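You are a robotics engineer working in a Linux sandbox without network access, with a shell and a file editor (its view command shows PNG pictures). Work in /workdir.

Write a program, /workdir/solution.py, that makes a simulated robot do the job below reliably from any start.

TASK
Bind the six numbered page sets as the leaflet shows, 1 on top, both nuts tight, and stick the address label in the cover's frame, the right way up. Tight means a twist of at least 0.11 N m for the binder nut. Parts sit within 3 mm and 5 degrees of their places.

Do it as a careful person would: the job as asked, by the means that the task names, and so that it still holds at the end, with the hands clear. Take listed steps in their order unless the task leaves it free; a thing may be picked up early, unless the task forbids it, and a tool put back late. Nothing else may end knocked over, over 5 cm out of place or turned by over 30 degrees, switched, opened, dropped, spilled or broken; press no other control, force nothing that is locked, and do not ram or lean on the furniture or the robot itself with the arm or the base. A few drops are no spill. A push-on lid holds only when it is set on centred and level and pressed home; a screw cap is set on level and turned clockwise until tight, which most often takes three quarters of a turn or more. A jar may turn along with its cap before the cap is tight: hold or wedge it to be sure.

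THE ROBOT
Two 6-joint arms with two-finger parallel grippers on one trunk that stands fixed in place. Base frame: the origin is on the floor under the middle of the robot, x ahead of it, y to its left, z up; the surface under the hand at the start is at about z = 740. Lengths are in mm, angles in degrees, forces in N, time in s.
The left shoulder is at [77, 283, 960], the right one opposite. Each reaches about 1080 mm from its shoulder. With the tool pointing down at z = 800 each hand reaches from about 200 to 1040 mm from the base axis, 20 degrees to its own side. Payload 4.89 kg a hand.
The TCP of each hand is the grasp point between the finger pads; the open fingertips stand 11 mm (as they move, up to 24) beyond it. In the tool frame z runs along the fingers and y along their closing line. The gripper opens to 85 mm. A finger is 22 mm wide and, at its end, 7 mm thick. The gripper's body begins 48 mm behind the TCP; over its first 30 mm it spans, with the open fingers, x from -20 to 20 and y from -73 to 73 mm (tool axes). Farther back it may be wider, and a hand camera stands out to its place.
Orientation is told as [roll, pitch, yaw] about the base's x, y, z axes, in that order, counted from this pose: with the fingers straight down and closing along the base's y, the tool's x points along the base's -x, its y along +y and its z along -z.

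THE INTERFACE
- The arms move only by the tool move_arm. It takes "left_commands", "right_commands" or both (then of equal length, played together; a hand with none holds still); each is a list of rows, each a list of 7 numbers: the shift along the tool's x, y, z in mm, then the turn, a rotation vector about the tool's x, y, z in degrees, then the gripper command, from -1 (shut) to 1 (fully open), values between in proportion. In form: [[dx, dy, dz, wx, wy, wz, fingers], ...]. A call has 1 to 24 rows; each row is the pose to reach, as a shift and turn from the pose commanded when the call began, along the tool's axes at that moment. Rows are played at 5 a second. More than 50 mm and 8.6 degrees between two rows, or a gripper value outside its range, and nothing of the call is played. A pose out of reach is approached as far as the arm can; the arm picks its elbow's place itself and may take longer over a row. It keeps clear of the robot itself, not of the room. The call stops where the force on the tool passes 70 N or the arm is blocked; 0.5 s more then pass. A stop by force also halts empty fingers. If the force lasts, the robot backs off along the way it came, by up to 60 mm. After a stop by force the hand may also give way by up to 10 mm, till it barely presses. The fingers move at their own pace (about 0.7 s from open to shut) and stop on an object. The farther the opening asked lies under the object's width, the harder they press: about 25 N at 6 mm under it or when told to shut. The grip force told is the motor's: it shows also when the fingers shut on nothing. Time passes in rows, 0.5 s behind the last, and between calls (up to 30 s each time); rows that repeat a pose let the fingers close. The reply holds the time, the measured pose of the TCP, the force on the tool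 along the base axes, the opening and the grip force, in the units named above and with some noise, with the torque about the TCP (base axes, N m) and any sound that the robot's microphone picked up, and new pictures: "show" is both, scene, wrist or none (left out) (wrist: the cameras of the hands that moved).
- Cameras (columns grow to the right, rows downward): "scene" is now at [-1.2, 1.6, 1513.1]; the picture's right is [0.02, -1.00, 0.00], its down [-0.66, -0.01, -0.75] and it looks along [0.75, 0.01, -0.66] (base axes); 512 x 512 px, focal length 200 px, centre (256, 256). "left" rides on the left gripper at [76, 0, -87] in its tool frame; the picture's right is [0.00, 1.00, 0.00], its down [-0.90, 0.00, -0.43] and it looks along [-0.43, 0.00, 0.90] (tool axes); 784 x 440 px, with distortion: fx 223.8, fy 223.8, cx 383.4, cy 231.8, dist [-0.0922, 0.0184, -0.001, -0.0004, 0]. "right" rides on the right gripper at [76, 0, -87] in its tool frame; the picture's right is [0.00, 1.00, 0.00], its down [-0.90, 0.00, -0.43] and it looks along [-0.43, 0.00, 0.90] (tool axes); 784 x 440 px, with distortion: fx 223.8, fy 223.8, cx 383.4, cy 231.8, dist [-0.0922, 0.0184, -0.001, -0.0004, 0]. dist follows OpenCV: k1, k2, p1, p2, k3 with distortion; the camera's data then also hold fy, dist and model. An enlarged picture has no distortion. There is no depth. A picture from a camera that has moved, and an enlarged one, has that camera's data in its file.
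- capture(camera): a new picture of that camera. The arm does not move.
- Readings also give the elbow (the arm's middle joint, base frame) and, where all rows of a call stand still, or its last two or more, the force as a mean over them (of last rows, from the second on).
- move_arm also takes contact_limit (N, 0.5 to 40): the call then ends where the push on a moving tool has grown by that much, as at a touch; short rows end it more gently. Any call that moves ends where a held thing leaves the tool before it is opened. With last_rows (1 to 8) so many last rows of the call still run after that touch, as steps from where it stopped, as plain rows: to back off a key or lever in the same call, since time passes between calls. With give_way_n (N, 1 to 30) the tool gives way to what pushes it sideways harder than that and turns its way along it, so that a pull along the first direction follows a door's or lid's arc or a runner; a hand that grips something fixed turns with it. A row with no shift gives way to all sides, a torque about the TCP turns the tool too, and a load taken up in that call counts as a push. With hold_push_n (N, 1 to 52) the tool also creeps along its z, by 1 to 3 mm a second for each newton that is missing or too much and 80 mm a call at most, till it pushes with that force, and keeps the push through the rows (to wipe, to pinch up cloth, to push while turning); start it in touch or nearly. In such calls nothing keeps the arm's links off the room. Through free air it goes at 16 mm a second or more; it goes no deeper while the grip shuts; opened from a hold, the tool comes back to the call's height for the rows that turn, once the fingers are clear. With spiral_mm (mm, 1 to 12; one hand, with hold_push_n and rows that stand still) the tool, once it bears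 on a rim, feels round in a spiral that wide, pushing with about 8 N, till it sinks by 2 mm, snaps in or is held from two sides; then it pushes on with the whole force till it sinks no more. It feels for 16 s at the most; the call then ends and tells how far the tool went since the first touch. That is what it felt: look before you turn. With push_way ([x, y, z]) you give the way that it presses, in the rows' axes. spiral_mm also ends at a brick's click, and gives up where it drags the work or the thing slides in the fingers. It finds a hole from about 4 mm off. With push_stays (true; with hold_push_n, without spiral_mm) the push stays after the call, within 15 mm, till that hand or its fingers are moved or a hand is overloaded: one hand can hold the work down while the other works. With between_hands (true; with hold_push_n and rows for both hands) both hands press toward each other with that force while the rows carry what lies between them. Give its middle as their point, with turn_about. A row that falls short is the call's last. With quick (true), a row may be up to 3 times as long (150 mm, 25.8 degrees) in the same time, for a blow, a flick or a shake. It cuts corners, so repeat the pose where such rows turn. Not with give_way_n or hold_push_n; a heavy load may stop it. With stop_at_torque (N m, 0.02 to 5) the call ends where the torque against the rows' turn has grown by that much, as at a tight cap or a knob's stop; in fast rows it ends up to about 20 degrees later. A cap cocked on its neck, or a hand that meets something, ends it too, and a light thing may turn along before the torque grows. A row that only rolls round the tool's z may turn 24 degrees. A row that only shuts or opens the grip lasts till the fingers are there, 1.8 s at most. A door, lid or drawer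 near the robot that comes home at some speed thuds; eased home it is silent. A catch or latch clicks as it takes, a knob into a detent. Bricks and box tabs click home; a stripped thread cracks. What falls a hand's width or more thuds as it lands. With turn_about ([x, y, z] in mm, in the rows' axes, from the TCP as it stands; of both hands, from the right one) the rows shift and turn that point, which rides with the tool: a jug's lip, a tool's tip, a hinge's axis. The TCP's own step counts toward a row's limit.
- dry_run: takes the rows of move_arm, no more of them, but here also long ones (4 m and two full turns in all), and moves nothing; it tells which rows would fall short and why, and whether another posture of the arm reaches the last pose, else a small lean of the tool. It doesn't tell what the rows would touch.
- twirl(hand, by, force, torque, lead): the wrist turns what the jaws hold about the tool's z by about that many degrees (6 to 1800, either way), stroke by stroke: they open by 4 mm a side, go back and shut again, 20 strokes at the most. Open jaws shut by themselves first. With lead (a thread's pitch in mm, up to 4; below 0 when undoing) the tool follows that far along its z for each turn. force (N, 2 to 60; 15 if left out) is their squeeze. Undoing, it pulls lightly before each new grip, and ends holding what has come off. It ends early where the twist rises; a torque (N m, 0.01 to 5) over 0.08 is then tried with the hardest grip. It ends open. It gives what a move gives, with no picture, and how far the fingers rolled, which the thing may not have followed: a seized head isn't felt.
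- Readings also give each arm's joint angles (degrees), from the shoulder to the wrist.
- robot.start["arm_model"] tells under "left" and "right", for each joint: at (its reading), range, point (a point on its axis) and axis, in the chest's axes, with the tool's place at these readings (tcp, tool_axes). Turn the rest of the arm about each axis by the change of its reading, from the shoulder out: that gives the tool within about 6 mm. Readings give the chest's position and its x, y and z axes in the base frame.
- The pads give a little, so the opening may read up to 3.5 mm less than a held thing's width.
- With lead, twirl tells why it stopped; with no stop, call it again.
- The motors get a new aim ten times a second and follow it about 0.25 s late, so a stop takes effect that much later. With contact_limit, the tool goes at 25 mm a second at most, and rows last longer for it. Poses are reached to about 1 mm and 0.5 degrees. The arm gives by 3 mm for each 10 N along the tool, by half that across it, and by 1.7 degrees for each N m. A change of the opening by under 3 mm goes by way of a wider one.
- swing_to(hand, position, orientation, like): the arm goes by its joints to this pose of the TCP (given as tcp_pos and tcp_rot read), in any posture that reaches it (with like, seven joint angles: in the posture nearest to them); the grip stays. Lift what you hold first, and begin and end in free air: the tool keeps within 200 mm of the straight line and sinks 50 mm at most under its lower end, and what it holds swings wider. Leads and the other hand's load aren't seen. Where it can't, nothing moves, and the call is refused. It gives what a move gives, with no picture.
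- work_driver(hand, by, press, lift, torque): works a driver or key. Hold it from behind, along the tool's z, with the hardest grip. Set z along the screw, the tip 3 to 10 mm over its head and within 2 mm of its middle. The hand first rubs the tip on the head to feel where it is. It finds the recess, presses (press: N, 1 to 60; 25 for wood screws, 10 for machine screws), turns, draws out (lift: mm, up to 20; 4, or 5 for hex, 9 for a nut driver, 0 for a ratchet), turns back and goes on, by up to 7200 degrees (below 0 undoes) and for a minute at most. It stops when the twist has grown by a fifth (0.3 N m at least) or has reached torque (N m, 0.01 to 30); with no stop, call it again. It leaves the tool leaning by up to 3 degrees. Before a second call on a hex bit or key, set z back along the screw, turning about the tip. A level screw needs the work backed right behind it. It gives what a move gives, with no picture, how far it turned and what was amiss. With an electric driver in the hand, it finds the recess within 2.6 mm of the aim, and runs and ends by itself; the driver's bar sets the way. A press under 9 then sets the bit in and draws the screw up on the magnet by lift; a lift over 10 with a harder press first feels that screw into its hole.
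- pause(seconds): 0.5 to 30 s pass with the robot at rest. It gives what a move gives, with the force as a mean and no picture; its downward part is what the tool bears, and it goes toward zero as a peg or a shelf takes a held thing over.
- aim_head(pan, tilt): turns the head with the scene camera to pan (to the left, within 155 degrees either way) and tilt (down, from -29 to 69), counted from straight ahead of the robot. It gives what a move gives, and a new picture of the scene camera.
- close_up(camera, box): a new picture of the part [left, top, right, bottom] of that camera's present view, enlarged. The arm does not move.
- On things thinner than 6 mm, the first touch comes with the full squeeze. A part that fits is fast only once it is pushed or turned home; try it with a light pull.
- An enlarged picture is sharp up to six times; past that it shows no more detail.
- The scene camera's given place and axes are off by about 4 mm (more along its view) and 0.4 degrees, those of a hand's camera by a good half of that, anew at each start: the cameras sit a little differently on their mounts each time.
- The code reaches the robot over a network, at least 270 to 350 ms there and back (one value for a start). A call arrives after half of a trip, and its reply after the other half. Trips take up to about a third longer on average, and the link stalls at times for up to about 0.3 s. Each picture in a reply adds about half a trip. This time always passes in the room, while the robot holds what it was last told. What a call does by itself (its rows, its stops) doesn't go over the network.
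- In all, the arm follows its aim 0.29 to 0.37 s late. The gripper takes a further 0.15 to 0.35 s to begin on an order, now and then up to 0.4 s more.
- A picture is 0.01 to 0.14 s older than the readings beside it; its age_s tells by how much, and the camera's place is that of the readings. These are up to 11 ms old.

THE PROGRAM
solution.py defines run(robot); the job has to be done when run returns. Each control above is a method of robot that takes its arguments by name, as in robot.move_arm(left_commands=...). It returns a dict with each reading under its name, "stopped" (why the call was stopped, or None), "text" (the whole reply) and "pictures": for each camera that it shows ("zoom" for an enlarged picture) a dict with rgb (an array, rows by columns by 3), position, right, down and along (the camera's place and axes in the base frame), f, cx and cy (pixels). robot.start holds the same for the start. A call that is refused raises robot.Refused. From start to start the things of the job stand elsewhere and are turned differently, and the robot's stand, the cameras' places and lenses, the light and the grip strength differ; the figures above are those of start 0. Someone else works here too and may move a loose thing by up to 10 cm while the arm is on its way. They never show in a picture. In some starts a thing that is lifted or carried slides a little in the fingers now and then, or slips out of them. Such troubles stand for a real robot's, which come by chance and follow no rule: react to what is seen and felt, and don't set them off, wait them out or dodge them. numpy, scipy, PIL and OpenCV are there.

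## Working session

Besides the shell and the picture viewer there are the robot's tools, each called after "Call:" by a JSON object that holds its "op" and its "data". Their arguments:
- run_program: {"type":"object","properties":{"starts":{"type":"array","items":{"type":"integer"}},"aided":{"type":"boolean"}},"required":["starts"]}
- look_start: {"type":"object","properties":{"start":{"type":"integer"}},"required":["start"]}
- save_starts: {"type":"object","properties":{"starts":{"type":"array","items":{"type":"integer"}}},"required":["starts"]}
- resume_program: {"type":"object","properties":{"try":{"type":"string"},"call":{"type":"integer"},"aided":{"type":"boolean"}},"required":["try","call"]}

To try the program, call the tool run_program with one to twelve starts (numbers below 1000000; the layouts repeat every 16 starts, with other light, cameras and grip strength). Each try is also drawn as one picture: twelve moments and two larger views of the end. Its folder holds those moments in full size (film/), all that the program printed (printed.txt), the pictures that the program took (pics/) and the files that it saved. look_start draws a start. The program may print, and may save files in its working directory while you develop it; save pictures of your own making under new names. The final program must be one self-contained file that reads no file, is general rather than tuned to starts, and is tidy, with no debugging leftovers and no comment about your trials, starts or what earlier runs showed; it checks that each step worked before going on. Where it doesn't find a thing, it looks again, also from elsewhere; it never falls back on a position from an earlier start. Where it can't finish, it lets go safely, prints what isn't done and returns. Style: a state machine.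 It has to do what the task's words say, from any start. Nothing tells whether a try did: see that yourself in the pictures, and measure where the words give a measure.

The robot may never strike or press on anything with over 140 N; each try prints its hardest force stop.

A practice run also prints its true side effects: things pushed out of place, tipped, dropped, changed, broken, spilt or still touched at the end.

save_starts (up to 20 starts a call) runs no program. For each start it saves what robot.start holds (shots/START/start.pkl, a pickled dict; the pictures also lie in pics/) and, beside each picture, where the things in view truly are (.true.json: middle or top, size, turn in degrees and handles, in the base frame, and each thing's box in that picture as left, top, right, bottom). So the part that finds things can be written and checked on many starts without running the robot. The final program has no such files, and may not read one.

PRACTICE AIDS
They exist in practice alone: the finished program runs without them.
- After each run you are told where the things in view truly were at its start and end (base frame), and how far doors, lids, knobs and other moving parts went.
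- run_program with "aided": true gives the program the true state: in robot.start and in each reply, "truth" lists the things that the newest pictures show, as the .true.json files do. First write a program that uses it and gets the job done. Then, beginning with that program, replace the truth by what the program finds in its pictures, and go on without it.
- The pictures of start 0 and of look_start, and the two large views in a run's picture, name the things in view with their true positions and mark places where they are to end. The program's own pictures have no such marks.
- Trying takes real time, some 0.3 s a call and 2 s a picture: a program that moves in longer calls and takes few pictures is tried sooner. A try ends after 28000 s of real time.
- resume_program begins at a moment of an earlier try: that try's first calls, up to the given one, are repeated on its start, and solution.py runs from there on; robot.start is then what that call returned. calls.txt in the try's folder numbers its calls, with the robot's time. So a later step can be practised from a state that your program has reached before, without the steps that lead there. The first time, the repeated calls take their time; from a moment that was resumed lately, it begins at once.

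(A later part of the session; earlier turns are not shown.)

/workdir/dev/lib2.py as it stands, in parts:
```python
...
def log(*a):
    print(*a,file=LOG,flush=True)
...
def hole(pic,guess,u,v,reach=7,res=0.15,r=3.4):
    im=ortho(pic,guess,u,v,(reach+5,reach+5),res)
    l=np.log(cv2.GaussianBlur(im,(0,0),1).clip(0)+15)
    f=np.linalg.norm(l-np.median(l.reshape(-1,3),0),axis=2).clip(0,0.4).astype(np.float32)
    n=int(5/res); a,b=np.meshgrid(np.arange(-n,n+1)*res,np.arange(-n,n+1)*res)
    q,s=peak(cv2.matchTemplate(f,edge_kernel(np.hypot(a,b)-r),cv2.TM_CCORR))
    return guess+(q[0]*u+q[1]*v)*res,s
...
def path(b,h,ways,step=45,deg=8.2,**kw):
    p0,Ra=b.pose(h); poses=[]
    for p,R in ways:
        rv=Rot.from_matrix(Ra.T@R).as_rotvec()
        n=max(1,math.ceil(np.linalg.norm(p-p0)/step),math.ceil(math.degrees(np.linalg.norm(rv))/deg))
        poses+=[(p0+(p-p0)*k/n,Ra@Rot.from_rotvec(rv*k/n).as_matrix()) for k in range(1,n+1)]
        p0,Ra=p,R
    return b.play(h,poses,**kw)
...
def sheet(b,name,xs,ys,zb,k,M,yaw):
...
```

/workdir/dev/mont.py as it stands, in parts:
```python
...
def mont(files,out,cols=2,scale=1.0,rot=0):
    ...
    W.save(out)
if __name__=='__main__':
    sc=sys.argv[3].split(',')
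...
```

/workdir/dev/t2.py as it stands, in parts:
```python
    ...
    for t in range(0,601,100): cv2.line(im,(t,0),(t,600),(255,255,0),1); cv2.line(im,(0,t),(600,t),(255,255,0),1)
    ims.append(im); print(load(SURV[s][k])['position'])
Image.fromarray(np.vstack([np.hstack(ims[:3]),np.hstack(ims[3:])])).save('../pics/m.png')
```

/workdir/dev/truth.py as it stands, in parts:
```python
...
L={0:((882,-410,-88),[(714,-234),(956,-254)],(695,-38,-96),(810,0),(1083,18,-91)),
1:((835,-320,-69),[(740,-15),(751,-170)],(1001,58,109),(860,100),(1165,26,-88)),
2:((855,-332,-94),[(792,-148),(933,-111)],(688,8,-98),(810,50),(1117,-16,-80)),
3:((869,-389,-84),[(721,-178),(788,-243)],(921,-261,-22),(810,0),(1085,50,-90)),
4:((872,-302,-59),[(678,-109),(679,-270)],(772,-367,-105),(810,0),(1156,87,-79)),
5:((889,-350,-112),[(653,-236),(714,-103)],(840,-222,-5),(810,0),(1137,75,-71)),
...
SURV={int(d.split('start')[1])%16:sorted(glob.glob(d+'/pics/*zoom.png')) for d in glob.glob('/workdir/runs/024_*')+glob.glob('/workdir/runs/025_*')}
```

View /workdir/pics/m.png

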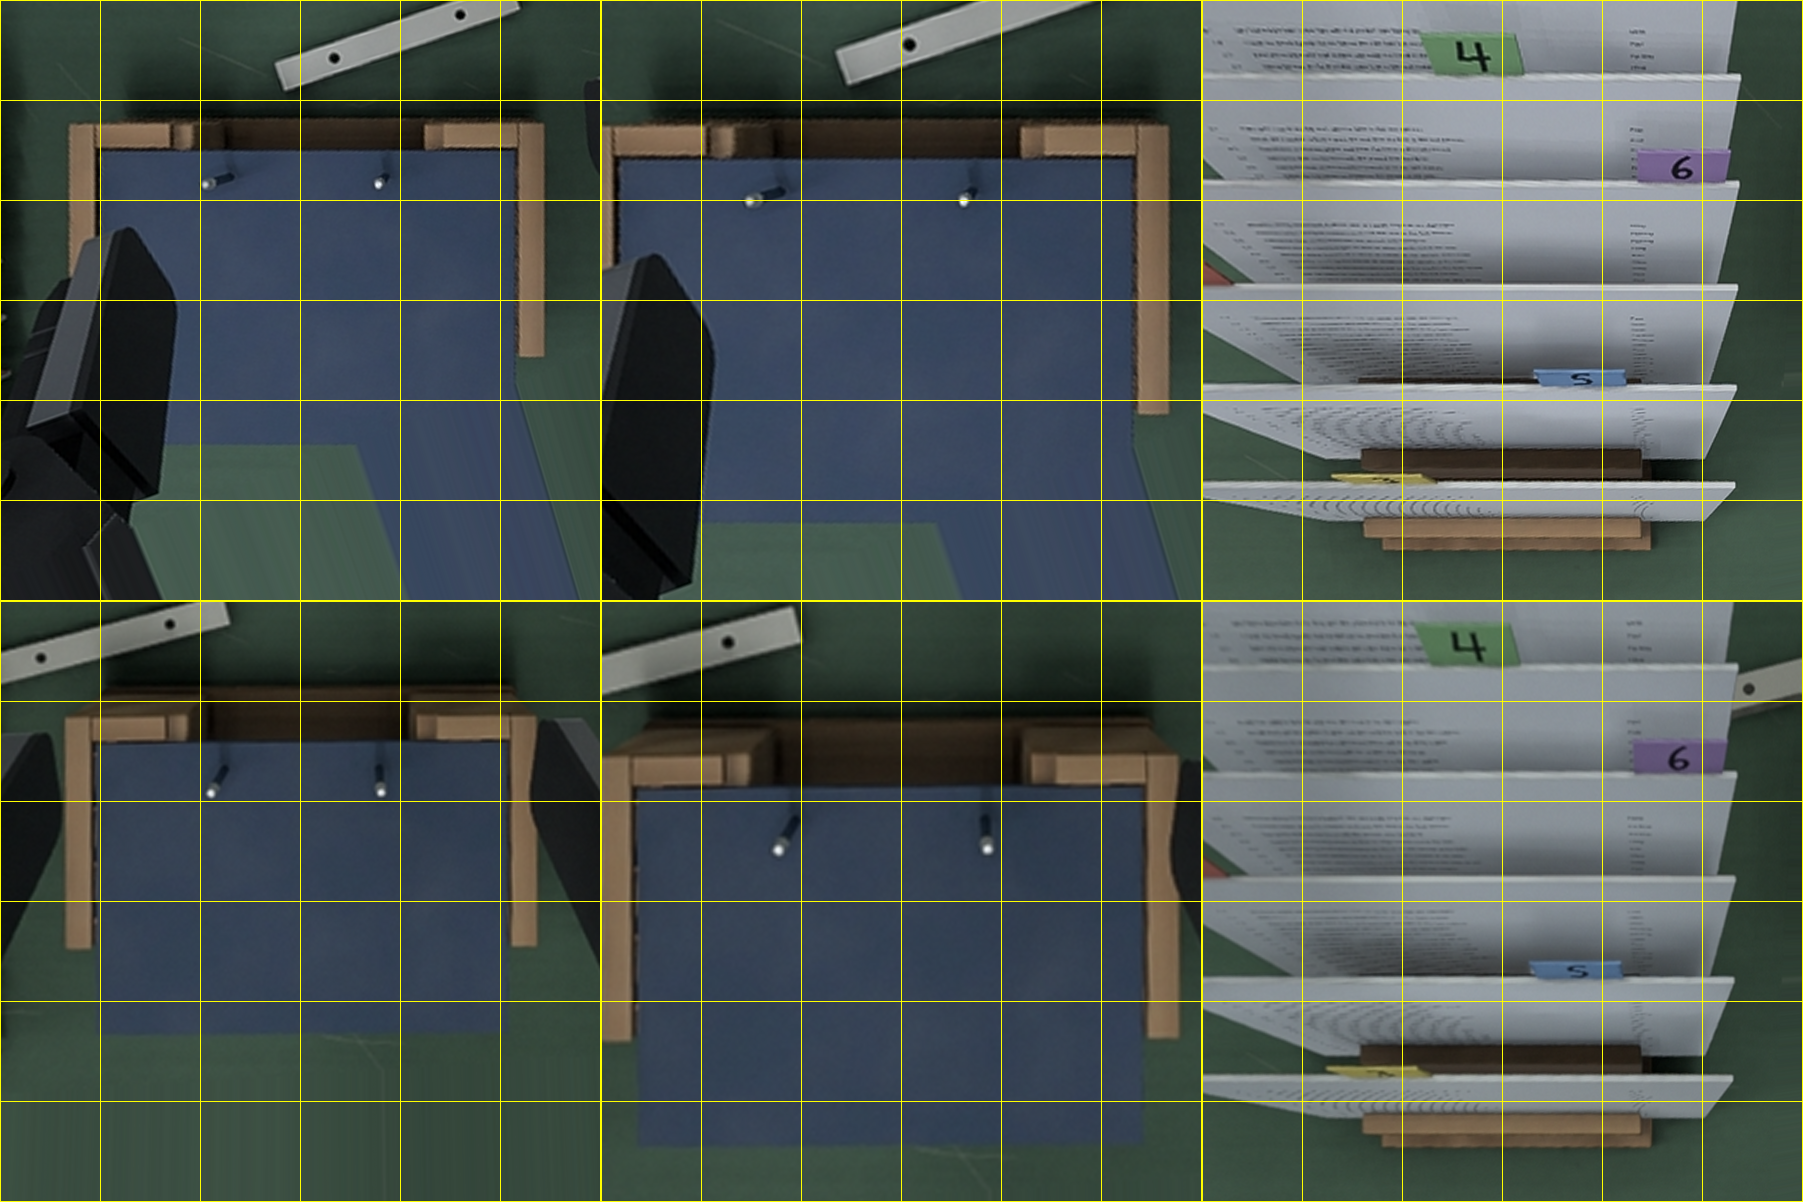

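```bash
mkdir -p /workdir/src; cd /workdir/src; cat > a_base.py <<'E'
"""Bind six numbered page sets in a post binder and stick the address label on its cover.

Lengths are in mm, angles in degrees, forces in N and torques in N m, all in the base frame.
"""
import itertools
import math
from collections import Counter, namedtuple

import cv2
import numpy as np
from scipy.optimize import least_squares
from scipy.spatial.transform import Rotation

X, Y, Z = np.eye(3)
LEFT, RIGHT = "left", "right"

# The robot.
SHOULDER = {LEFT: np.array([60.0, 420.0, 960.0]), RIGHT: np.array([60.0, -420.0, 960.0])}
WRIST_ASIDE = {LEFT: -134.0, RIGHT: 134.0}
ARM_LENGTH = 817.0
SPIN_LIMIT = 171.0
FINGERS_DOWN = np.diag([-1.0, 1.0, -1.0])
FINGERTIP = 23.5                    # beyond the TCP, with the fingers nearly shut
CAMERA_AT = np.array([76.0, 0.0, -87.0])
CAMERA_AXES = np.array([[0.0, -0.9026, -0.4305], [1.0, 0.0, 0.0], [0.0, -0.4305, 0.9026]])

# Heights at the workplace, and the parts' sizes.
TABLE = 740.0
BACK_COVER = 802.0
POST_RIM = 834.3                    # where a post's rounded tip begins
POST_TOP = 836.0
POST_BEHIND = 62.0                  # from the binder's middle
POST_ASIDE = 40.0
SHEET_THICK = 2.45
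SHEET_DEPTH = 148.0
HOLE_INSET = 12.0
COVER_TOP = 819.3
FRAME_AHEAD = 78.0                  # from the posts
SLOT_PITCH, SLOT_RISE, FIRST_SLOT_TOP = 34.0, 4.0, 896.0
TAB_HEIGHT = 18.0
BAR_THICK, BAR_WIDTH = 9.0, 18.0
NUT_THICK, NUT_WIDTH = 13.0, 24.0
NUT_START = 833.0                   # a nut's underside where the thread begins
THREAD_PITCH = 0.8
LABEL_ON_FEEDER = 815.0
TIGHT = 0.18                        # well over the 0.11 asked for

# The sheets in the leaflet's order. Colours are the log ratios red/green and blue/green
# and the log brightness over the table's.
Sheet = namedtuple("Sheet", "name tab_aside colour")
SHEETS = (
    Sheet("page set 6", -87.5, (0.20, 0.27, 0.55)),
    Sheet("page set 5", -52.5, (-0.21, 0.20, 0.55)),
    Sheet("page set 4", -17.5, (-0.22, -0.32, 0.45)),
    Sheet("page set 3", 17.5, (0.10, -0.63, 0.45)),
    Sheet("page set 2", 52.5, (0.31, -0.53, 0.40)),
    Sheet("page set 1", 87.5, (0.52, -0.11, 0.25)),
    Sheet("front cover", None, (-0.20, 0.27, -0.45)),
)


class Setback(Exception):
    """A step did not work out."""


# ---------------------------------------------------------------- geometry

def vec(*values):
    return np.array(values, float)


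def norm(vector):
    return float(np.linalg.norm(vector))


def turn(axis, degrees):
    return Rotation.from_rotvec(axis * math.radians(degrees)).as_matrix()


def turn_vector(matrix):
    return np.degrees(Rotation.from_matrix(matrix).as_rotvec())


def bearing(vector):
    return math.degrees(math.atan2(vector[1], vector[0]))


class Pose(namedtuple("Pose", "p R")):
    """A position and the three axes, as columns, of a hand or a thing."""

    def __matmul__(self, other):
        return Pose(self.p + self.R @ other.p, self.R @ other.R)

    def inverse(self):
        return Pose(-self.R.T @ self.p, self.R.T)

    def at(self, *local):
        return self.p + self.R @ local

    def moved(self, shift):
        return Pose(self.p + shift, self.R)

    def at_height(self, z):
        return self.moved((z - self.p[2]) * Z)

    @property
    def yaw(self):
        return bearing(self.R[:, 0])


def level(x=0.0, y=0.0, z=0.0, yaw=0.0):
    return Pose(vec(x, y, z), turn(Z, yaw))


def tool_axes(heading, tilt, spin):
    """Fingers tilted from straight down toward heading; spin 0 puts the camera on the underside."""
    return turn(Z, heading) @ turn(Y, -tilt) @ turn(Z, spin) @ FINGERS_DOWN


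def outward(hand, point):
    return bearing(point - SHOULDER[hand])


def posture(hand, pose):
    """The reach that the arm has to spare at this pose, and the angle of its last joint."""
    wrist = pose.at(0, 0, -242) - SHOULDER[hand]
    aside = WRIST_ASIDE[hand]
    swing = math.atan2(wrist[1], wrist[0]) - math.asin(aside / max(norm(wrist[:2]), 200))
    across = vec(-math.sin(swing), math.cos(swing), 0)
    link = np.cross(across, pose.R[:, 2])
    link /= norm(link)
    spare = ARM_LENGTH - norm(wrist + 100 * link - aside * across)
    return spare, -bearing(pose.R.T @ link)


def reachable(hand, pose, spare=4.0):
    reach, spin = posture(hand, pose)
    return reach >= spare and abs(spin) <= SPIN_LIMIT


def within_reach(hand, pose):
    """The pose, drawn toward the shoulder as far as the arm needs."""
    inward = -turn(Z, outward(hand, pose.p)) @ X
    for _ in range(4):
        pose = pose.moved(inward * max(0.0, 10 - posture(hand, pose)[0]))
    return pose


def between(hand, start, end, step=45.0):
    """Rows from start to end, going the way round that the last joint allows."""
    spin_a, spin_b = posture(hand, start)[1], posture(hand, end)[1]
    unspun = start.R @ turn(Z, -spin_a)
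    swing = turn_vector(unspun.T @ end.R @ turn(Z, -spin_b))
    angle = norm(swing + (spin_b - spin_a) * Z)
    count = max(1, math.ceil(norm(end.p - start.p) / step), math.ceil(angle / 8.3))
    return [Pose(start.p + (end.p - start.p) * t,
                 unspun @ turn(swing, t) @ turn(Z, spin_a + (spin_b - spin_a) * t))
            for t in np.arange(1, count + 1) / count]


def route(hand, start, ways, step=45.0):
    return [row for a, b in zip([start, *ways], ways) for row in between(hand, a, b, step)]


def hand_spheres(opening):
    """The hand's shape as rows of x, y, z and radius in the tool frame."""
    pad = opening / 2
    finger = [(x, pad + 4, z, 4) for x in (-7, 7) for z in (18, 6)]
    finger += [(0, pad + 9, -4, 11), (0, pad + 21, -22, 14), (0, pad / 2 + 30, -45, 19), (0, 27, -66, 23)]
    body = [(0, 0, z, 42) for z in range(-105, -280, -35)] + [(81, 0, -97, 31), (48, 0, -110, 22)]
    return np.array(finger + [(x, -y, z, r) for x, y, z, r in finger] + body, float)


class Box(namedtuple("Box", "pose half")):
    """An obstacle."""

    def gap(self, centres, radii):
        beyond = np.abs((centres - self.pose.p) @ self.pose.R) - self.half
        distance = np.linalg.norm(beyond.clip(0), axis=1) + beyond.max(axis=1).clip(None, 0)
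        return float((distance - radii).min())


def block(pose, back, front, aside, top):
    """An obstacle that stands on the table."""
    middle = (pose @ level((back + front) / 2)).at_height((TABLE + top) / 2)
    return Box(middle, vec((back - front) / 2, aside, (top - TABLE) / 2))


def clearance(poses, spheres, boxes):
    """The smallest gap between a hand at these poses and the obstacles or the table."""
    centres = np.vstack([pose.p + spheres[:, :3] @ pose.R.T for pose in poses])
    radii = np.tile(spheres[:, 3], len(poses))
    over_table = (centres[:, 2] - radii - TABLE)[radii > 10].min()
    return min([over_table] + [box.gap(centres, radii) for box in boxes])


def pinch(tilt, spin, along=0.0):
    """The hand's pose for holding a flat part, counted from the middle of the part's underside."""
    axes = tool_axes(0, tilt, spin)
    tip = vec(along + min(6, tilt / 4), 0, 1.8 + 11 * math.sin(math.radians(tilt)))
    return Pose(tip - FINGERTIP * axes[:, 2], axes)


def corridor(hand, pose):
    """Poses that lead from a grasp up into free air."""
    return [pose, pose.moved(20 * Z)] + [within_reach(hand, pose.moved(rise * Z)) for rise in (60, 100, 150)]


E
cat > b_vision.py <<'E'
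# ---------------------------------------------------------------- pictures

class Picture:
    """An undistorted picture as white-balanced log colours, with its camera's pose."""

    def __init__(self, data, mount):
        axes = np.column_stack([data["right"], data["down"], data["along"]])
        self.camera = Pose(np.array(data["position"], float), axes) @ mount
        self.focal, self.centre = data["f"], vec(data["cx"], data["cy"])
        colours = np.log(data["rgb"].astype(np.float32) + 10)
        table = colours[table_like(colours) > 0.9]
        red, green, blue = np.median(table if len(table) > 500 else colours.reshape(-1, 3), axis=0)
        cast = (blue - red) / 2 if len(table) > 500 else 0.0
        self.colours = colours - np.float32([-cast, 0, cast]) - (red + green + blue) / 3

    def flat(self, plane, a, b):
        """The colours at the points a, b of a plane, and whether the picture shows them."""
        points = plane.p + a[..., None] * plane.R[:, 0] + b[..., None] * plane.R[:, 1]
        local = (points - self.camera.p) @ self.camera.R
        pixels = self.centre - 0.5 + self.focal * local[..., :2] / local[..., 2:].clip(1)
        shown = ((pixels >= 0) & (pixels < self.colours.shape[1::-1])).all(axis=-1)
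        colours = cv2.remap(self.colours, pixels.clip(-9, 9999).astype(np.float32), None,
                            cv2.INTER_LINEAR, borderMode=cv2.BORDER_REPLICATE)
        return colours, shown

    def ray(self, point, origin, normal):
        """Where the line of sight through a point meets another plane."""
        way = point - self.camera.p
        return self.camera.p + way * ((origin - self.camera.p) @ normal) / (way @ normal)


def table_like(colours):
    green = colours[..., 1] - (colours[..., 0] + colours[..., 2]) / 2
    return ((green - 0.06) / 0.1).clip(0, 1)


def pale_on_table(colours, res):
    table = table_like(colours)
    return (1 - table) * (colours[..., 0] / 0.35).clip(0, 1) - table


def grey_on_table(colours, res):
    table = table_like(colours)
    tinted = (np.abs(colours[..., 2] - colours[..., 0]) / 0.3).clip(0, 1)
    return (1 - table) * (1 - tinted) - table


def blue_on_orange(colours, res):
    return (colours[..., 2] - colours[..., 0]).clip(-0.5, 0.4)


def redness(colours, res):
    return colours[..., 0]


def spots(colours, res):
    """How much each point differs from the surface around it."""
    coded = (colours * 70 + 128).clip(0, 255).astype(np.uint8)
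    around = (cv2.medianBlur(coded, int(7.5 / res) * 2 + 1) - np.float32(127.5)) / 70
    return np.linalg.norm(cv2.GaussianBlur(colours, (0, 0), 1) - around, axis=-1).clip(0, 0.4) / 0.4


def likeness(colours, colour):
    red = colours[..., 0] - colours[..., 1] - colour[0]
    blue = colours[..., 2] - colours[..., 1] - colour[1]
    bright = colours.mean(axis=-1) - colour[2]
    return np.exp(-(red ** 2 + blue ** 2) / 0.03 - bright ** 2 / 0.5)


def rim(distance, width):
    """Weights that compare a band inside an outline with a band outside it."""
    return -distance * np.exp(-distance ** 2 / (2 * width ** 2))


def rectangle(a, b, half_a, half_b):
    return np.maximum(np.abs(a) - half_a, np.abs(b) - half_b)


def leaflet_foot(a, b):
    return rim(rectangle(a - 100, b, 100, 210), 12) * (a < 60)


def frame_line(a, b):
    off = rectangle(a, b, 39.4, 56.4) / 1.2
    return (1 - off ** 2) * np.exp(-off ** 2 / 2)


def label_far_left(a, b):
    return rim(rectangle(a, b, 34, 50), 1.2) * (a > -20) * (b > -30)


# What to look for: a feature of the colours, weights over the thing's outline,
# half the size of that pattern, and the size of a cell.
Shape = namedtuple("Shape", "feature weights half res")
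BINDER = Shape(blue_on_orange, lambda a, b: rim(rectangle(a, b, 76, 107), 5), (90, 120), 3.0)
LEAFLET = Shape(pale_on_table, leaflet_foot, (60, 240), 6.0)
BAR = Shape(pale_on_table, lambda a, b: rim(rectangle(a, b, 75, 9), 4), (86, 20), 2.0)
NUT = Shape(grey_on_table, lambda a, b: rim(np.hypot(a, b) - 13, 5), (26, 26), 2.0)
LABEL = Shape(pale_on_table, lambda a, b: rim(rectangle(a, b, 34, 50), 6), (50, 66), 3.0)
LABEL_EDGES = Shape(redness, lambda a, b: rim(rectangle(a, b, 34, 50), 1.0), (37, 53), 0.4)
LABEL_CORNER = Shape(redness, label_far_left, (38, 54), 0.4)
FRAME = Shape(redness, frame_line, (44, 61), 0.4)
HOLE_PAIR = Shape(spots, lambda a, b: rim(np.hypot(a, np.abs(b) - POST_ASIDE) - 3.4, 1.0), (7, 47), 0.5)
POST_PAIR = Shape(redness, lambda a, b: rim(np.hypot(a, np.abs(b) - POST_ASIDE) - 2.5, 1.2), (7, 47), 0.5)
HOLE = Shape(spots, lambda a, b: rim(np.hypot(a, b) - 3.4, 0.35), (8, 8), 0.15)
NUT_HOLE = Shape(spots, lambda a, b: rim(np.hypot(a, b) - 3.0, 0.4), (8, 8), 0.15)

Hit = namedtuple("Hit", "score pose")


def grid(half, res):
    return np.meshgrid(*[np.arange(-n, n + 1) * res for n in np.ceil(np.array(half) / res)])


def summit(scores):
    """The highest cell of a map, to a fraction of a cell, counted from the map's middle."""
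    row, column = np.unravel_index(scores.argmax(), scores.shape)
    place = []
    for line, k in ((scores[row], column), (scores[:, column], row)):
        bend = line[k - 1] - 2 * line[k] + line[k + 1] if 0 < k < len(line) - 1 else 0
        place.append(k - (len(line) - 1) / 2 + ((line[k - 1] - line[k + 1]) / (2 * bend) if bend else 0))
    return vec(*place), (row, column)


def find(picture, shape, plane, reach, angles=(0,), count=1):
    """The best places for a shape that lies in a plane, within reach of the plane's origin."""
    half = np.max([np.abs(turn(Z, angle)[:2, :2]) @ shape.half for angle in angles], axis=0)
    colours, shown = picture.flat(plane, *grid(half + reach, shape.res))
    feature = shape.feature(colours, shape.res)
    feature = np.where(shown, feature, np.median(feature)).astype(np.float32)
    a, b = grid(half, shape.res)
    maps = []
    for angle in np.radians(angles):
        cos, sin = math.cos(angle), math.sin(angle)
        weights = shape.weights(a * cos + b * sin, b * cos - a * sin)
        weights /= np.where(weights > 0, weights.clip(0).sum(), (-weights).clip(0).sum())
        maps.append(cv2.matchTemplate(feature, weights.astype(np.float32), cv2.TM_CCORR))
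    best, which = np.max(maps, axis=0), np.argmax(maps, axis=0)
    hits = []
    for _ in range(count):
        place, cell = summit(best)
        hits.append(Hit(float(best[cell]), plane @ level(*place * shape.res, 0, angles[which[cell]])))
        cv2.circle(best, (int(cell[1]), int(cell[0])), int(min(shape.half) / shape.res), -1.0, -1)
    return hits


def span(limit, step):
    return np.arange(-limit, limit + step / 2, step)


def pair_pose(first, second, normal):
    """The pose midway between two holes or posts, with y from the first to the second."""
    along = (second - first) / norm(second - first)
    return Pose((first + second) / 2, np.column_stack([np.cross(along, normal), along, normal]))


def find_holes(picture, plane, reach, turned):
    """The pose of a part's two holes in its upper face, or None."""
    rough = find(picture, HOLE_PAIR, plane, reach, span(turned, 1))[0].pose
    holes = [find(picture, HOLE, rough @ level(0, side * POST_ASIDE), 2.5)[0] for side in (-1, 1)]
    spacing = norm(holes[1].pose.p - holes[0].pose.p)
    if min(hole.score for hole in holes) > 0.15 and abs(spacing - 2 * POST_ASIDE) < 4:
        return pair_pose(holes[0].pose.p, holes[1].pose.p, plane.R[:, 2])
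    return None


def find_post_tips(picture, posts, reach):
    """The tips of the right and the left post, or None."""
    rough = find(picture, POST_PAIR, posts, reach, span(4, 1))[0].pose
    tips = []
    for side in (-1, 1):
        guess = rough @ level(0, side * POST_ASIDE)
        foot = guess.R.T @ (picture.ray(guess.p - 8 * Z, guess.p, Z) - guess.p)

        def outline(a, b, foot=foot):
            share = ((a * foot[0] + b * foot[1]) / (foot @ foot + 1e-9)).clip(0, 1)
            distance = np.hypot(a - share * foot[0], b - share * foot[1]) - 2.5
            return rim(distance, 0.35) * np.where(share < 0.99, 1, 0.2)

        tips.append(find(picture, Shape(redness, outline, (8, 8), 0.15), guess, 4)[0])
    spacing = norm(tips[1].pose.p - tips[0].pose.p)
    if min(tip.score for tip in tips) > 0.12 and abs(spacing - 2 * POST_ASIDE) < 4:
        return [tip.pose.p for tip in tips]
    return None


def find_rack(picture, around, reach):
    """The pose of the rack's first slot and the slot of each sheet, read from the tabs; or None."""
    res = 2.0
    a, b = grid(reach, res)

    def evidence(sheet, slot):
        tab = sheet.tab_aside is not None
        height = FIRST_SLOT_TOP + slot * SLOT_RISE + (TAB_HEIGHT / 2 if tab else -6)
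        plane = around.at_height(height) @ level(slot * SLOT_PITCH, sheet.tab_aside if tab else 0)
        colours, shown = picture.flat(plane, a, b)
        return cv2.GaussianBlur(np.float32(likeness(colours, sheet.colour) * shown), (0, 0), 4, sigmaY=5)

    maps = np.array([[evidence(sheet, slot) for slot in range(len(SHEETS))] for sheet in SHEETS])
    _, (row, column) = summit(maps.max(axis=1).sum(axis=0))
    scores = maps[:, :, row, column]
    slots = [int(slot) for slot in scores[:-1].argmax(axis=1)]
    slots += [slot for slot in range(len(SHEETS)) if slot not in slots]
    if len(slots) != len(SHEETS) or scores[range(len(SHEETS)), slots].min() < 0.12:
        return None
    near = np.hypot(a - a[row, column], b - b[row, column]) < 12
    model = np.array([(slot * SLOT_PITCH, sheet.tab_aside) for sheet, slot in zip(SHEETS[:-1], slots)])
    seen = model + [summit(maps[k, slot] * near)[0] * res for k, slot in enumerate(slots[:-1])]
    fit = least_squares(lambda v: (model @ turn(Z, v[2])[:2, :2].T + v[:2] - seen).ravel(),
                        [a[row, column], b[row, column], 0], loss="soft_l1").x
    return around @ level(fit[0], fit[1], 0, fit[2]), slots


def fit_mount(sightings, posts):
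    """A hand camera's offset on its mount and the posts' pose, from views of the posts' tips."""
    def unpack(v):
        return Pose(v[:3], turn(v[3:6], 1)), posts @ level(v[6], v[7], 0, v[8])

    def misfit(v):
        mount, true_posts = unpack(v)
        errors = []
        for camera, tips in sightings:
            true_camera = camera @ mount
            for side, tip in zip((-1, 1), tips):
                way = true_camera.R @ camera.R.T @ (tip - camera.p)
                seen = true_camera.p + way * (POST_RIM - true_camera.p[2]) / way[2]
                errors += list((seen - true_posts.at(0, side * POST_ASIDE, 0))[:2] / 0.15)
        return np.r_[errors, v[:3] / 2, v[3:6] / 0.25]

    fit = least_squares(misfit, np.zeros(9))
    if np.abs(fit.fun[:-6]).max() > 7:
        raise Setback("the views of the posts disagree")
    return unpack(fit.x)


E
cat > /workdir/dev/t3.py <<'E'
import sys,json,time,glob
exec(open('/workdir/src/a_base.py').read()+open('/workdir/src/b_vision.py').read())
from truth import *
from PIL import Image
np.set_printoptions(precision=1,suppress=True,linewidth=200)
def load(f,mount=level()):
    p=json.load(open(f.replace('.png','.json'))); p['rgb']=np.array(Image.open(f).convert('RGB')); return Picture(p,mount)
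def rep(hits,true,n=3):
    out=[]
    for h in hits[:n]:
        e=min(norm(h.pose.p[:2]-vec(*t[:2])) for t in true)
        out.append('%.2f%s'%(h.score,'*%d'%e if e<25 else '(%d,%d)'%tuple(h.pose.p[:2])))
    return ' '.join(out)
def multi(ps,shape,z,angles,count):
    return sorted([h for p,y in zip(ps,(350,-50,-450)) for h in find(p,shape,level(870,y,z),(280,250),angles,count)],key=lambda h:-h.score)
if __name__=='__main__':
  for s in range(16):
    lab,nuts,bar,B,lf=L[s]; ps=[load(f) for f in SURV[s][:8]]
    t=time.time()
    foot=level(lf[0],lf[1],0,lf[2]+90).at(-96,0,0)
    print(s,'B',rep(multi(ps,BINDER,802,span(12,4),2),[B]),'| lf',rep(multi(ps,LEAFLET,740,span(30,3),1),[foot],2),'| bar',rep(multi(ps,BAR,746,span(90,4),2),[bar]),
      '| nut',rep(multi(ps,NUT,749,(0,),4),nuts,5),'| lab',rep(multi(ps,LABEL,815,span(60,4),2),[lab]),round(time.time()-t,1))
    for p,c,r in((ps[0],level(720,350),(120,250)),(ps[1],level(720,-50),(120,250)),(ps[3],level(B[0]-118,B[1]+295),(50,50))):
        k=find_rack(p,c,r)
        if k: print('      rack',k[0].p[:2]-vec(B[0]-123,B[1]+290),round(k[0].yaw,1),k[1]==[3,1,4,0,5,2,6],end='')
        else: print('      none',end='')
    print()
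E
cd /workdir/dev; python3 t3.py
```

```text
0 B 0.67*1 0.22(810,117) 0.19(810,-93) | lf 1.18*12 0.76(696,407) | bar 1.39*4 1.30(902,125) 1.29(902,125) | nut 1.89*5 1.88*5 1.76*7 1.75*7 1.18(701,27) | lab 1.15*5 0.84(642,223) 0.83(929,-124) 1.4
      rack [4.5 1.6] 0.2 True      none      rack [ 4.1 -1.3] 0.0 True
1 B 0.66*2 0.39*1 0.19(865,188) | lf 1.83*8 0.77(715,326) | bar 1.28(967,-18) 1.23(958,230) 1.15(935,-19) | nut 1.83*7 1.73*6 1.11(744,484) 1.07(744,297) 0.91(614,-423) | lab 1.15*7 1.04(1002,165) 1.00(1002,164) 1.5
      rack [ 5.6 -1.1] 0.2 True      none      rack [5.6 2.8] -0.1 True
2 B 0.68*11 0.24(806,150) 0.20(807,131) | lf 1.75*14 0.83(673,242) | bar 1.41*11 1.28(900,-82) 1.17(897,165) | nut 1.79*13 1.65*13 1.19(676,-66) 1.19(692,59) 1.13(684,-670) | lab 1.14(936,101) 1.10*16 0.97(935,104) 1.8
      rack [ -0.9 -12.6] 0.6 True      none      rack [1.5 1. ] 0.3 True
3 B 0.69*3 0.20(809,-90) 0.16(805,161) | lf 1.28*6 0.75(667,224) | bar 1.90*5 1.90*5 1.64*18 | nut 1.84*4 1.82*4 1.78*4 1.20(975,-280) 1.16(975,-280) | lab 1.09*5 0.93(931,-95) 0.87(811,-668) 1.6
      rack [7.  2.1] -0.3 True      none      rack [2.5 2.6] 0.0 True
4 B 0.69*9 0.20(800,126) 0.20(801,89) | lf 1.46*22 0.78(1026,219) | bar 1.26(892,119) 1.25*7 1.24(894,-129) | nut 1.89*7 1.88*8 1.85*8 1.11(746,-434) 1.10(684,193) | lab 1.22*8 0.93(1018,-82) 0.90(780,-686) 1.7
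      rack [-4.8 -3.3] 0.1 True      none      none
5 B 0.68*10 0.21(800,-87) 0.20(801,139) | lf 1.52*4 0.91(976,211) | bar 1.84*12 1.83*12 1.60*12 | nut 1.82*9 1.81*9 1.71*8 1.22(891,-219) 1.22(891,-219) | lab 1.14*13 0.85(762,-668) 0.84(1020,-87) 1.5
      rack [-2.4  5.3] -0.3 True      none      rack [2.5 2.5] -0.4 True
6 B 0.68*9 0.24(801,161) 0.22(800,-39) | lf 1.33*6 0.91(1044,267) | bar 1.85*11 1.60(835,-168) 1.18(892,180) | nut 1.78*11 1.78*9 1.75*11 1.21(913,-158) 1.20(784,-172) | lab 1.13*15 0.85(749,448) 0.83(694,-618) 1.5
      rack [-0.7  1.9] -0.7 True      none      rack [ 5.1 -0.7] -0.1 True
7 B 0.70*9 0.23(800,165) 0.22(801,-48) | lf 1.03*9 0.77(683,234) | bar 1.56*6 1.22(890,171) 1.21(890,171) | nut 1.75*5 1.72*4 1.28(729,82) 1.22(662,-24) 1.13(686,427) | lab 1.10*5 0.90(845,112) 0.87(737,434) 1.2
      rack [-7.2 -8.3] 0.4 True      none      none
8 B 0.68*4 0.23(806,162) 0.20(807,-48) | lf 1.42*1 0.79(674,445) | bar 1.80*1 1.79*1 1.50*21 | nut 1.85*1 1.72*2 1.25(638,-197) 1.24(720,-298) 1.21(720,-298) | lab 1.10*1 1.10*1 0.99(932,76) 1.4
      rack [-2.2 -7.7] 0.5 True      none      rack [3.7 1.7] -0.1 True
9 B 0.68*3 0.20(813,-90) 0.19(812,140) | lf 1.76*11 0.75(665,216) | bar 1.41*6 1.36*6 1.22(903,127) | nut 1.84*9 1.75*9 1.70*9 1.22(693,-288) 1.18(732,-168) | lab 1.01*7 0.97(918,-173) 0.95(1012,101) 1.8
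      rack [4.  2.4] 0.5 True      none      rack [ 2.2 -0.5] -0.1 True
10 B 0.66*17 0.45*16 0.21(792,-295) | lf 1.54*23 1.39*19 | bar 1.21(881,-341) 1.09(1048,-438) 1.04(1081,-98) | nut 1.69*12 1.69*13 1.08(993,492) 1.02(680,177) 1.01(680,178) | lab 1.24*14 1.02(954,-133) 0.78(629,31) 1.5
      none      rack [-12.1  -5.8] 0.0 True      rack [4.8 0.9] -0.0 True
11 B 0.66*8 0.19(871,35) 0.17(678,399) | lf 1.38*16 0.69(745,348) | bar 1.77*15 1.76*15 1.62*7 | nut 1.84*14 1.83*14 1.83*12 1.19(1010,-287) 1.18(1010,-287) | lab 1.20*14 0.97(1021,-126) 0.93(693,169) 1.2
      rack [10.9 -3.5] 0.3 True      none      none
12 B 0.70*3 0.24(812,162) 0.21(813,143) | lf 0.86*15 0.76(667,285) | bar 1.79*5 1.56*17 1.15(878,175) | nut 1.90*6 1.87*6 1.72*6 1.69*6 1.20(684,-116) | lab 1.10*6 1.10*5 0.86(1130,-334) 1.6
      rack [ 7.9 -0.4] -0.1 True      none      none
13 B 0.70*13 0.20(805,-105) 0.16(750,212) | lf 1.30*20 0.73(666,205) | bar 1.44*12 1.28(899,-138) 1.25(900,108) | nut 1.82*15 1.79*14 1.73*14 1.23(688,-64) 1.22(617,-169) | lab 1.08*15 0.95(948,-102) 0.82(868,-692) 1.8
      rack [  3.5 -14.1] -0.1 True      none      rack [ 5.5 -1.8] 0.1 True
14 B 0.69*8 0.19(851,-195) 0.17(669,354) | lf 1.39*13 0.74(707,104) | bar 1.32(946,14) 1.30(946,-232) 1.22(945,-232) | nut 1.88*5 1.83*5 1.78*5 1.13(1136,-241) 1.06(736,95) | lab 1.18*7 0.93(685,127) 0.78(1063,-181) 1.5
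      rack [-2.6 -1.5] -0.1 True      none      rack [-0.   2.7] -0.1 True
15 B 0.66*11 0.19(819,-189) 0.17(637,364) | lf 1.09*19 0.73(678,118) | bar 1.46(1140,-241) 1.39(1119,-238) 1.29(915,22) | nut 1.81*12 1.72*12 1.17(691,-627) 1.13(730,-505) 1.07(704,104) | lab 1.16*10 0.92(653,132) 0.82(989,146) 1.3
      rack [17.2  7.9] -0.0 True      none      rack [0.7 0.3] 0.3 True
```

```bash
cd /workdir; python3 - <<'E'
import sys; sys.path.insert(0,'dev')
from truth import *; from mont import mont
mont([SURV[14][2],SURV[15][2],SURV[0][1],SURV[4][3],SURV[7][3],SURV[12][3]],'pics/m.png',3,0.8)
E
cd dev; python3 - <<'E'
from t3 import *
np.set_printoptions(precision=2)
for s in (0,2,3,4,13,14):
    lab,nuts,bar,B,lf=L[s]; p=load(SURV[s][2 if s in(4,14) else 1])
    h=find(p,BAR,level(bar[0],bar[1],746),20,span(90,4))[0]
    c,_=p.flat(h.pose,*grid((60,14),4)); print(s,h.score,h.pose.yaw,np.median(c,axis=1).round(2).tolist())
E
```

```text
0 1.3894842863082886 82.0 [[-0.10000000149011612, 0.10000000149011612, -0.09000000357627869], [-0.05000000074505806, 0.07999999821186066, -0.10999999940395355], [0.8700000047683716, 0.8399999737739563, 0.7599999904632568], [0.8500000238418579, 0.8199999928474426, 0.75], [0.8500000238418579, 0.8199999928474426, 0.75], [0.8600000143051147, 0.8299999833106995, 0.7599999904632568], [0.6600000262260437, 0.6399999856948853, 0.5600000023841858], [0.2199999988079071, 0.1899999976158142, 0.10000000149011612], [-0.05000000074505806, 0.019999999552965164, -0.14000000059604645]]
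2 1.4092947244644165 82.0 [[-0.07000000029802322, 0.15000000596046448, -0.05999999865889549], [0.10000000149011612, 0.2199999988079071, 0.03999999910593033], [0.8999999761581421, 0.8799999952316284, 0.7900000214576721], [0.8799999952316284, 0.8700000047683716, 0.7799999713897705], [0.8899999856948853, 0.8700000047683716, 0.7799999713897705], [0.8899999856948853, 0.8700000047683716, 0.7900000214576721], [0.4699999988079071, 0.46000000834465027, 0.36000001430511475], [0.28999999165534973, 0.2800000011920929, 0.17000000178813934], [-0.17000000178813934, -0.009999999776482582, -0.20999999344348907]]
3 1.9070115089416504 -22.0 [[-0.3400000035762787, -0.14000000059604645, -0.3400000035762787], [-0.4300000071525574, -0.23999999463558197, -0.4399999976158142], [0.7699999809265137, 0.7400000095367432, 0.6600000262260437], [0.800000011920929, 0.7699999809265137, 0.6800000071525574], [0.800000011920929, 0.7699999809265137, 0.6800000071525574], [0.8100000023841858, 0.7699999809265137, 0.6899999976158142], [0.8500000238418579, 0.8299999833106995, 0.75], [-0.23000000417232513, -0.029999999329447746, -0.23999999463558197], [-0.15000000596046448, 0.05000000074505806, -0.1599999964237213]]
4 1.2510937452316284 74.0 [[-0.05999999865889549, 0.14000000059604645, -0.07000000029802322], [-0.07999999821186066, 0.07000000029802322, -0.15000000596046448], [0.8500000238418579, 0.8399999737739563, 0.7599999904632568], [0.8700000047683716, 0.8299999833106995, 0.7400000095367432], [0.8600000143051147, 0.8299999833106995, 0.75], [0.8700000047683716, 0.8399999737739563, 0.75], [0.8299999833106995, 0.800000011920929, 0.7300000190734863], [0.28999999165534973, 0.25, 0.14000000059604645], [0.28999999165534973, 0.2800000011920929, 0.17000000178813934]]
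13 1.444266676902771 53.99999999999999 [[-0.10999999940395355, 0.07000000029802322, -0.10999999940395355], [-0.10000000149011612, 0.05999999865889549, -0.11999999731779099], [0.8799999952316284, 0.8399999737739563, 0.7799999713897705], [0.8799999952316284, 0.8399999737739563, 0.7799999713897705], [0.8799999952316284, 0.8399999737739563, 0.7799999713897705], [0.8799999952316284, 0.8399999737739563, 0.7799999713897705], [0.46000000834465027, 0.4000000059604645, 0.33000001311302185], [0.25, 0.2199999988079071, 0.14000000059604645], [-0.23000000417232513, -0.05999999865889549, -0.23000000417232513]]
14 1.1968730688095093 66.0 [[-0.03999999910593033, 0.1599999964237213, -0.029999999329447746], [-0.07999999821186066, 0.09000000357627869, -0.10999999940395355], [0.8700000047683716, 0.8700000047683716, 0.7900000214576721], [0.9100000262260437, 0.8700000047683716, 0.800000011920929], [0.8999999761581421, 0.8700000047683716, 0.800000011920929], [0.9100000262260437, 0.8700000047683716, 0.800000011920929], [0.8999999761581421, 0.8600000143051147, 0.800000011920929], [0.38999998569488525, 0.36000001430511475, 0.25999999046325684], [0.3799999952316284, 0.3400000035762787, 0.25999999046325684]]
```

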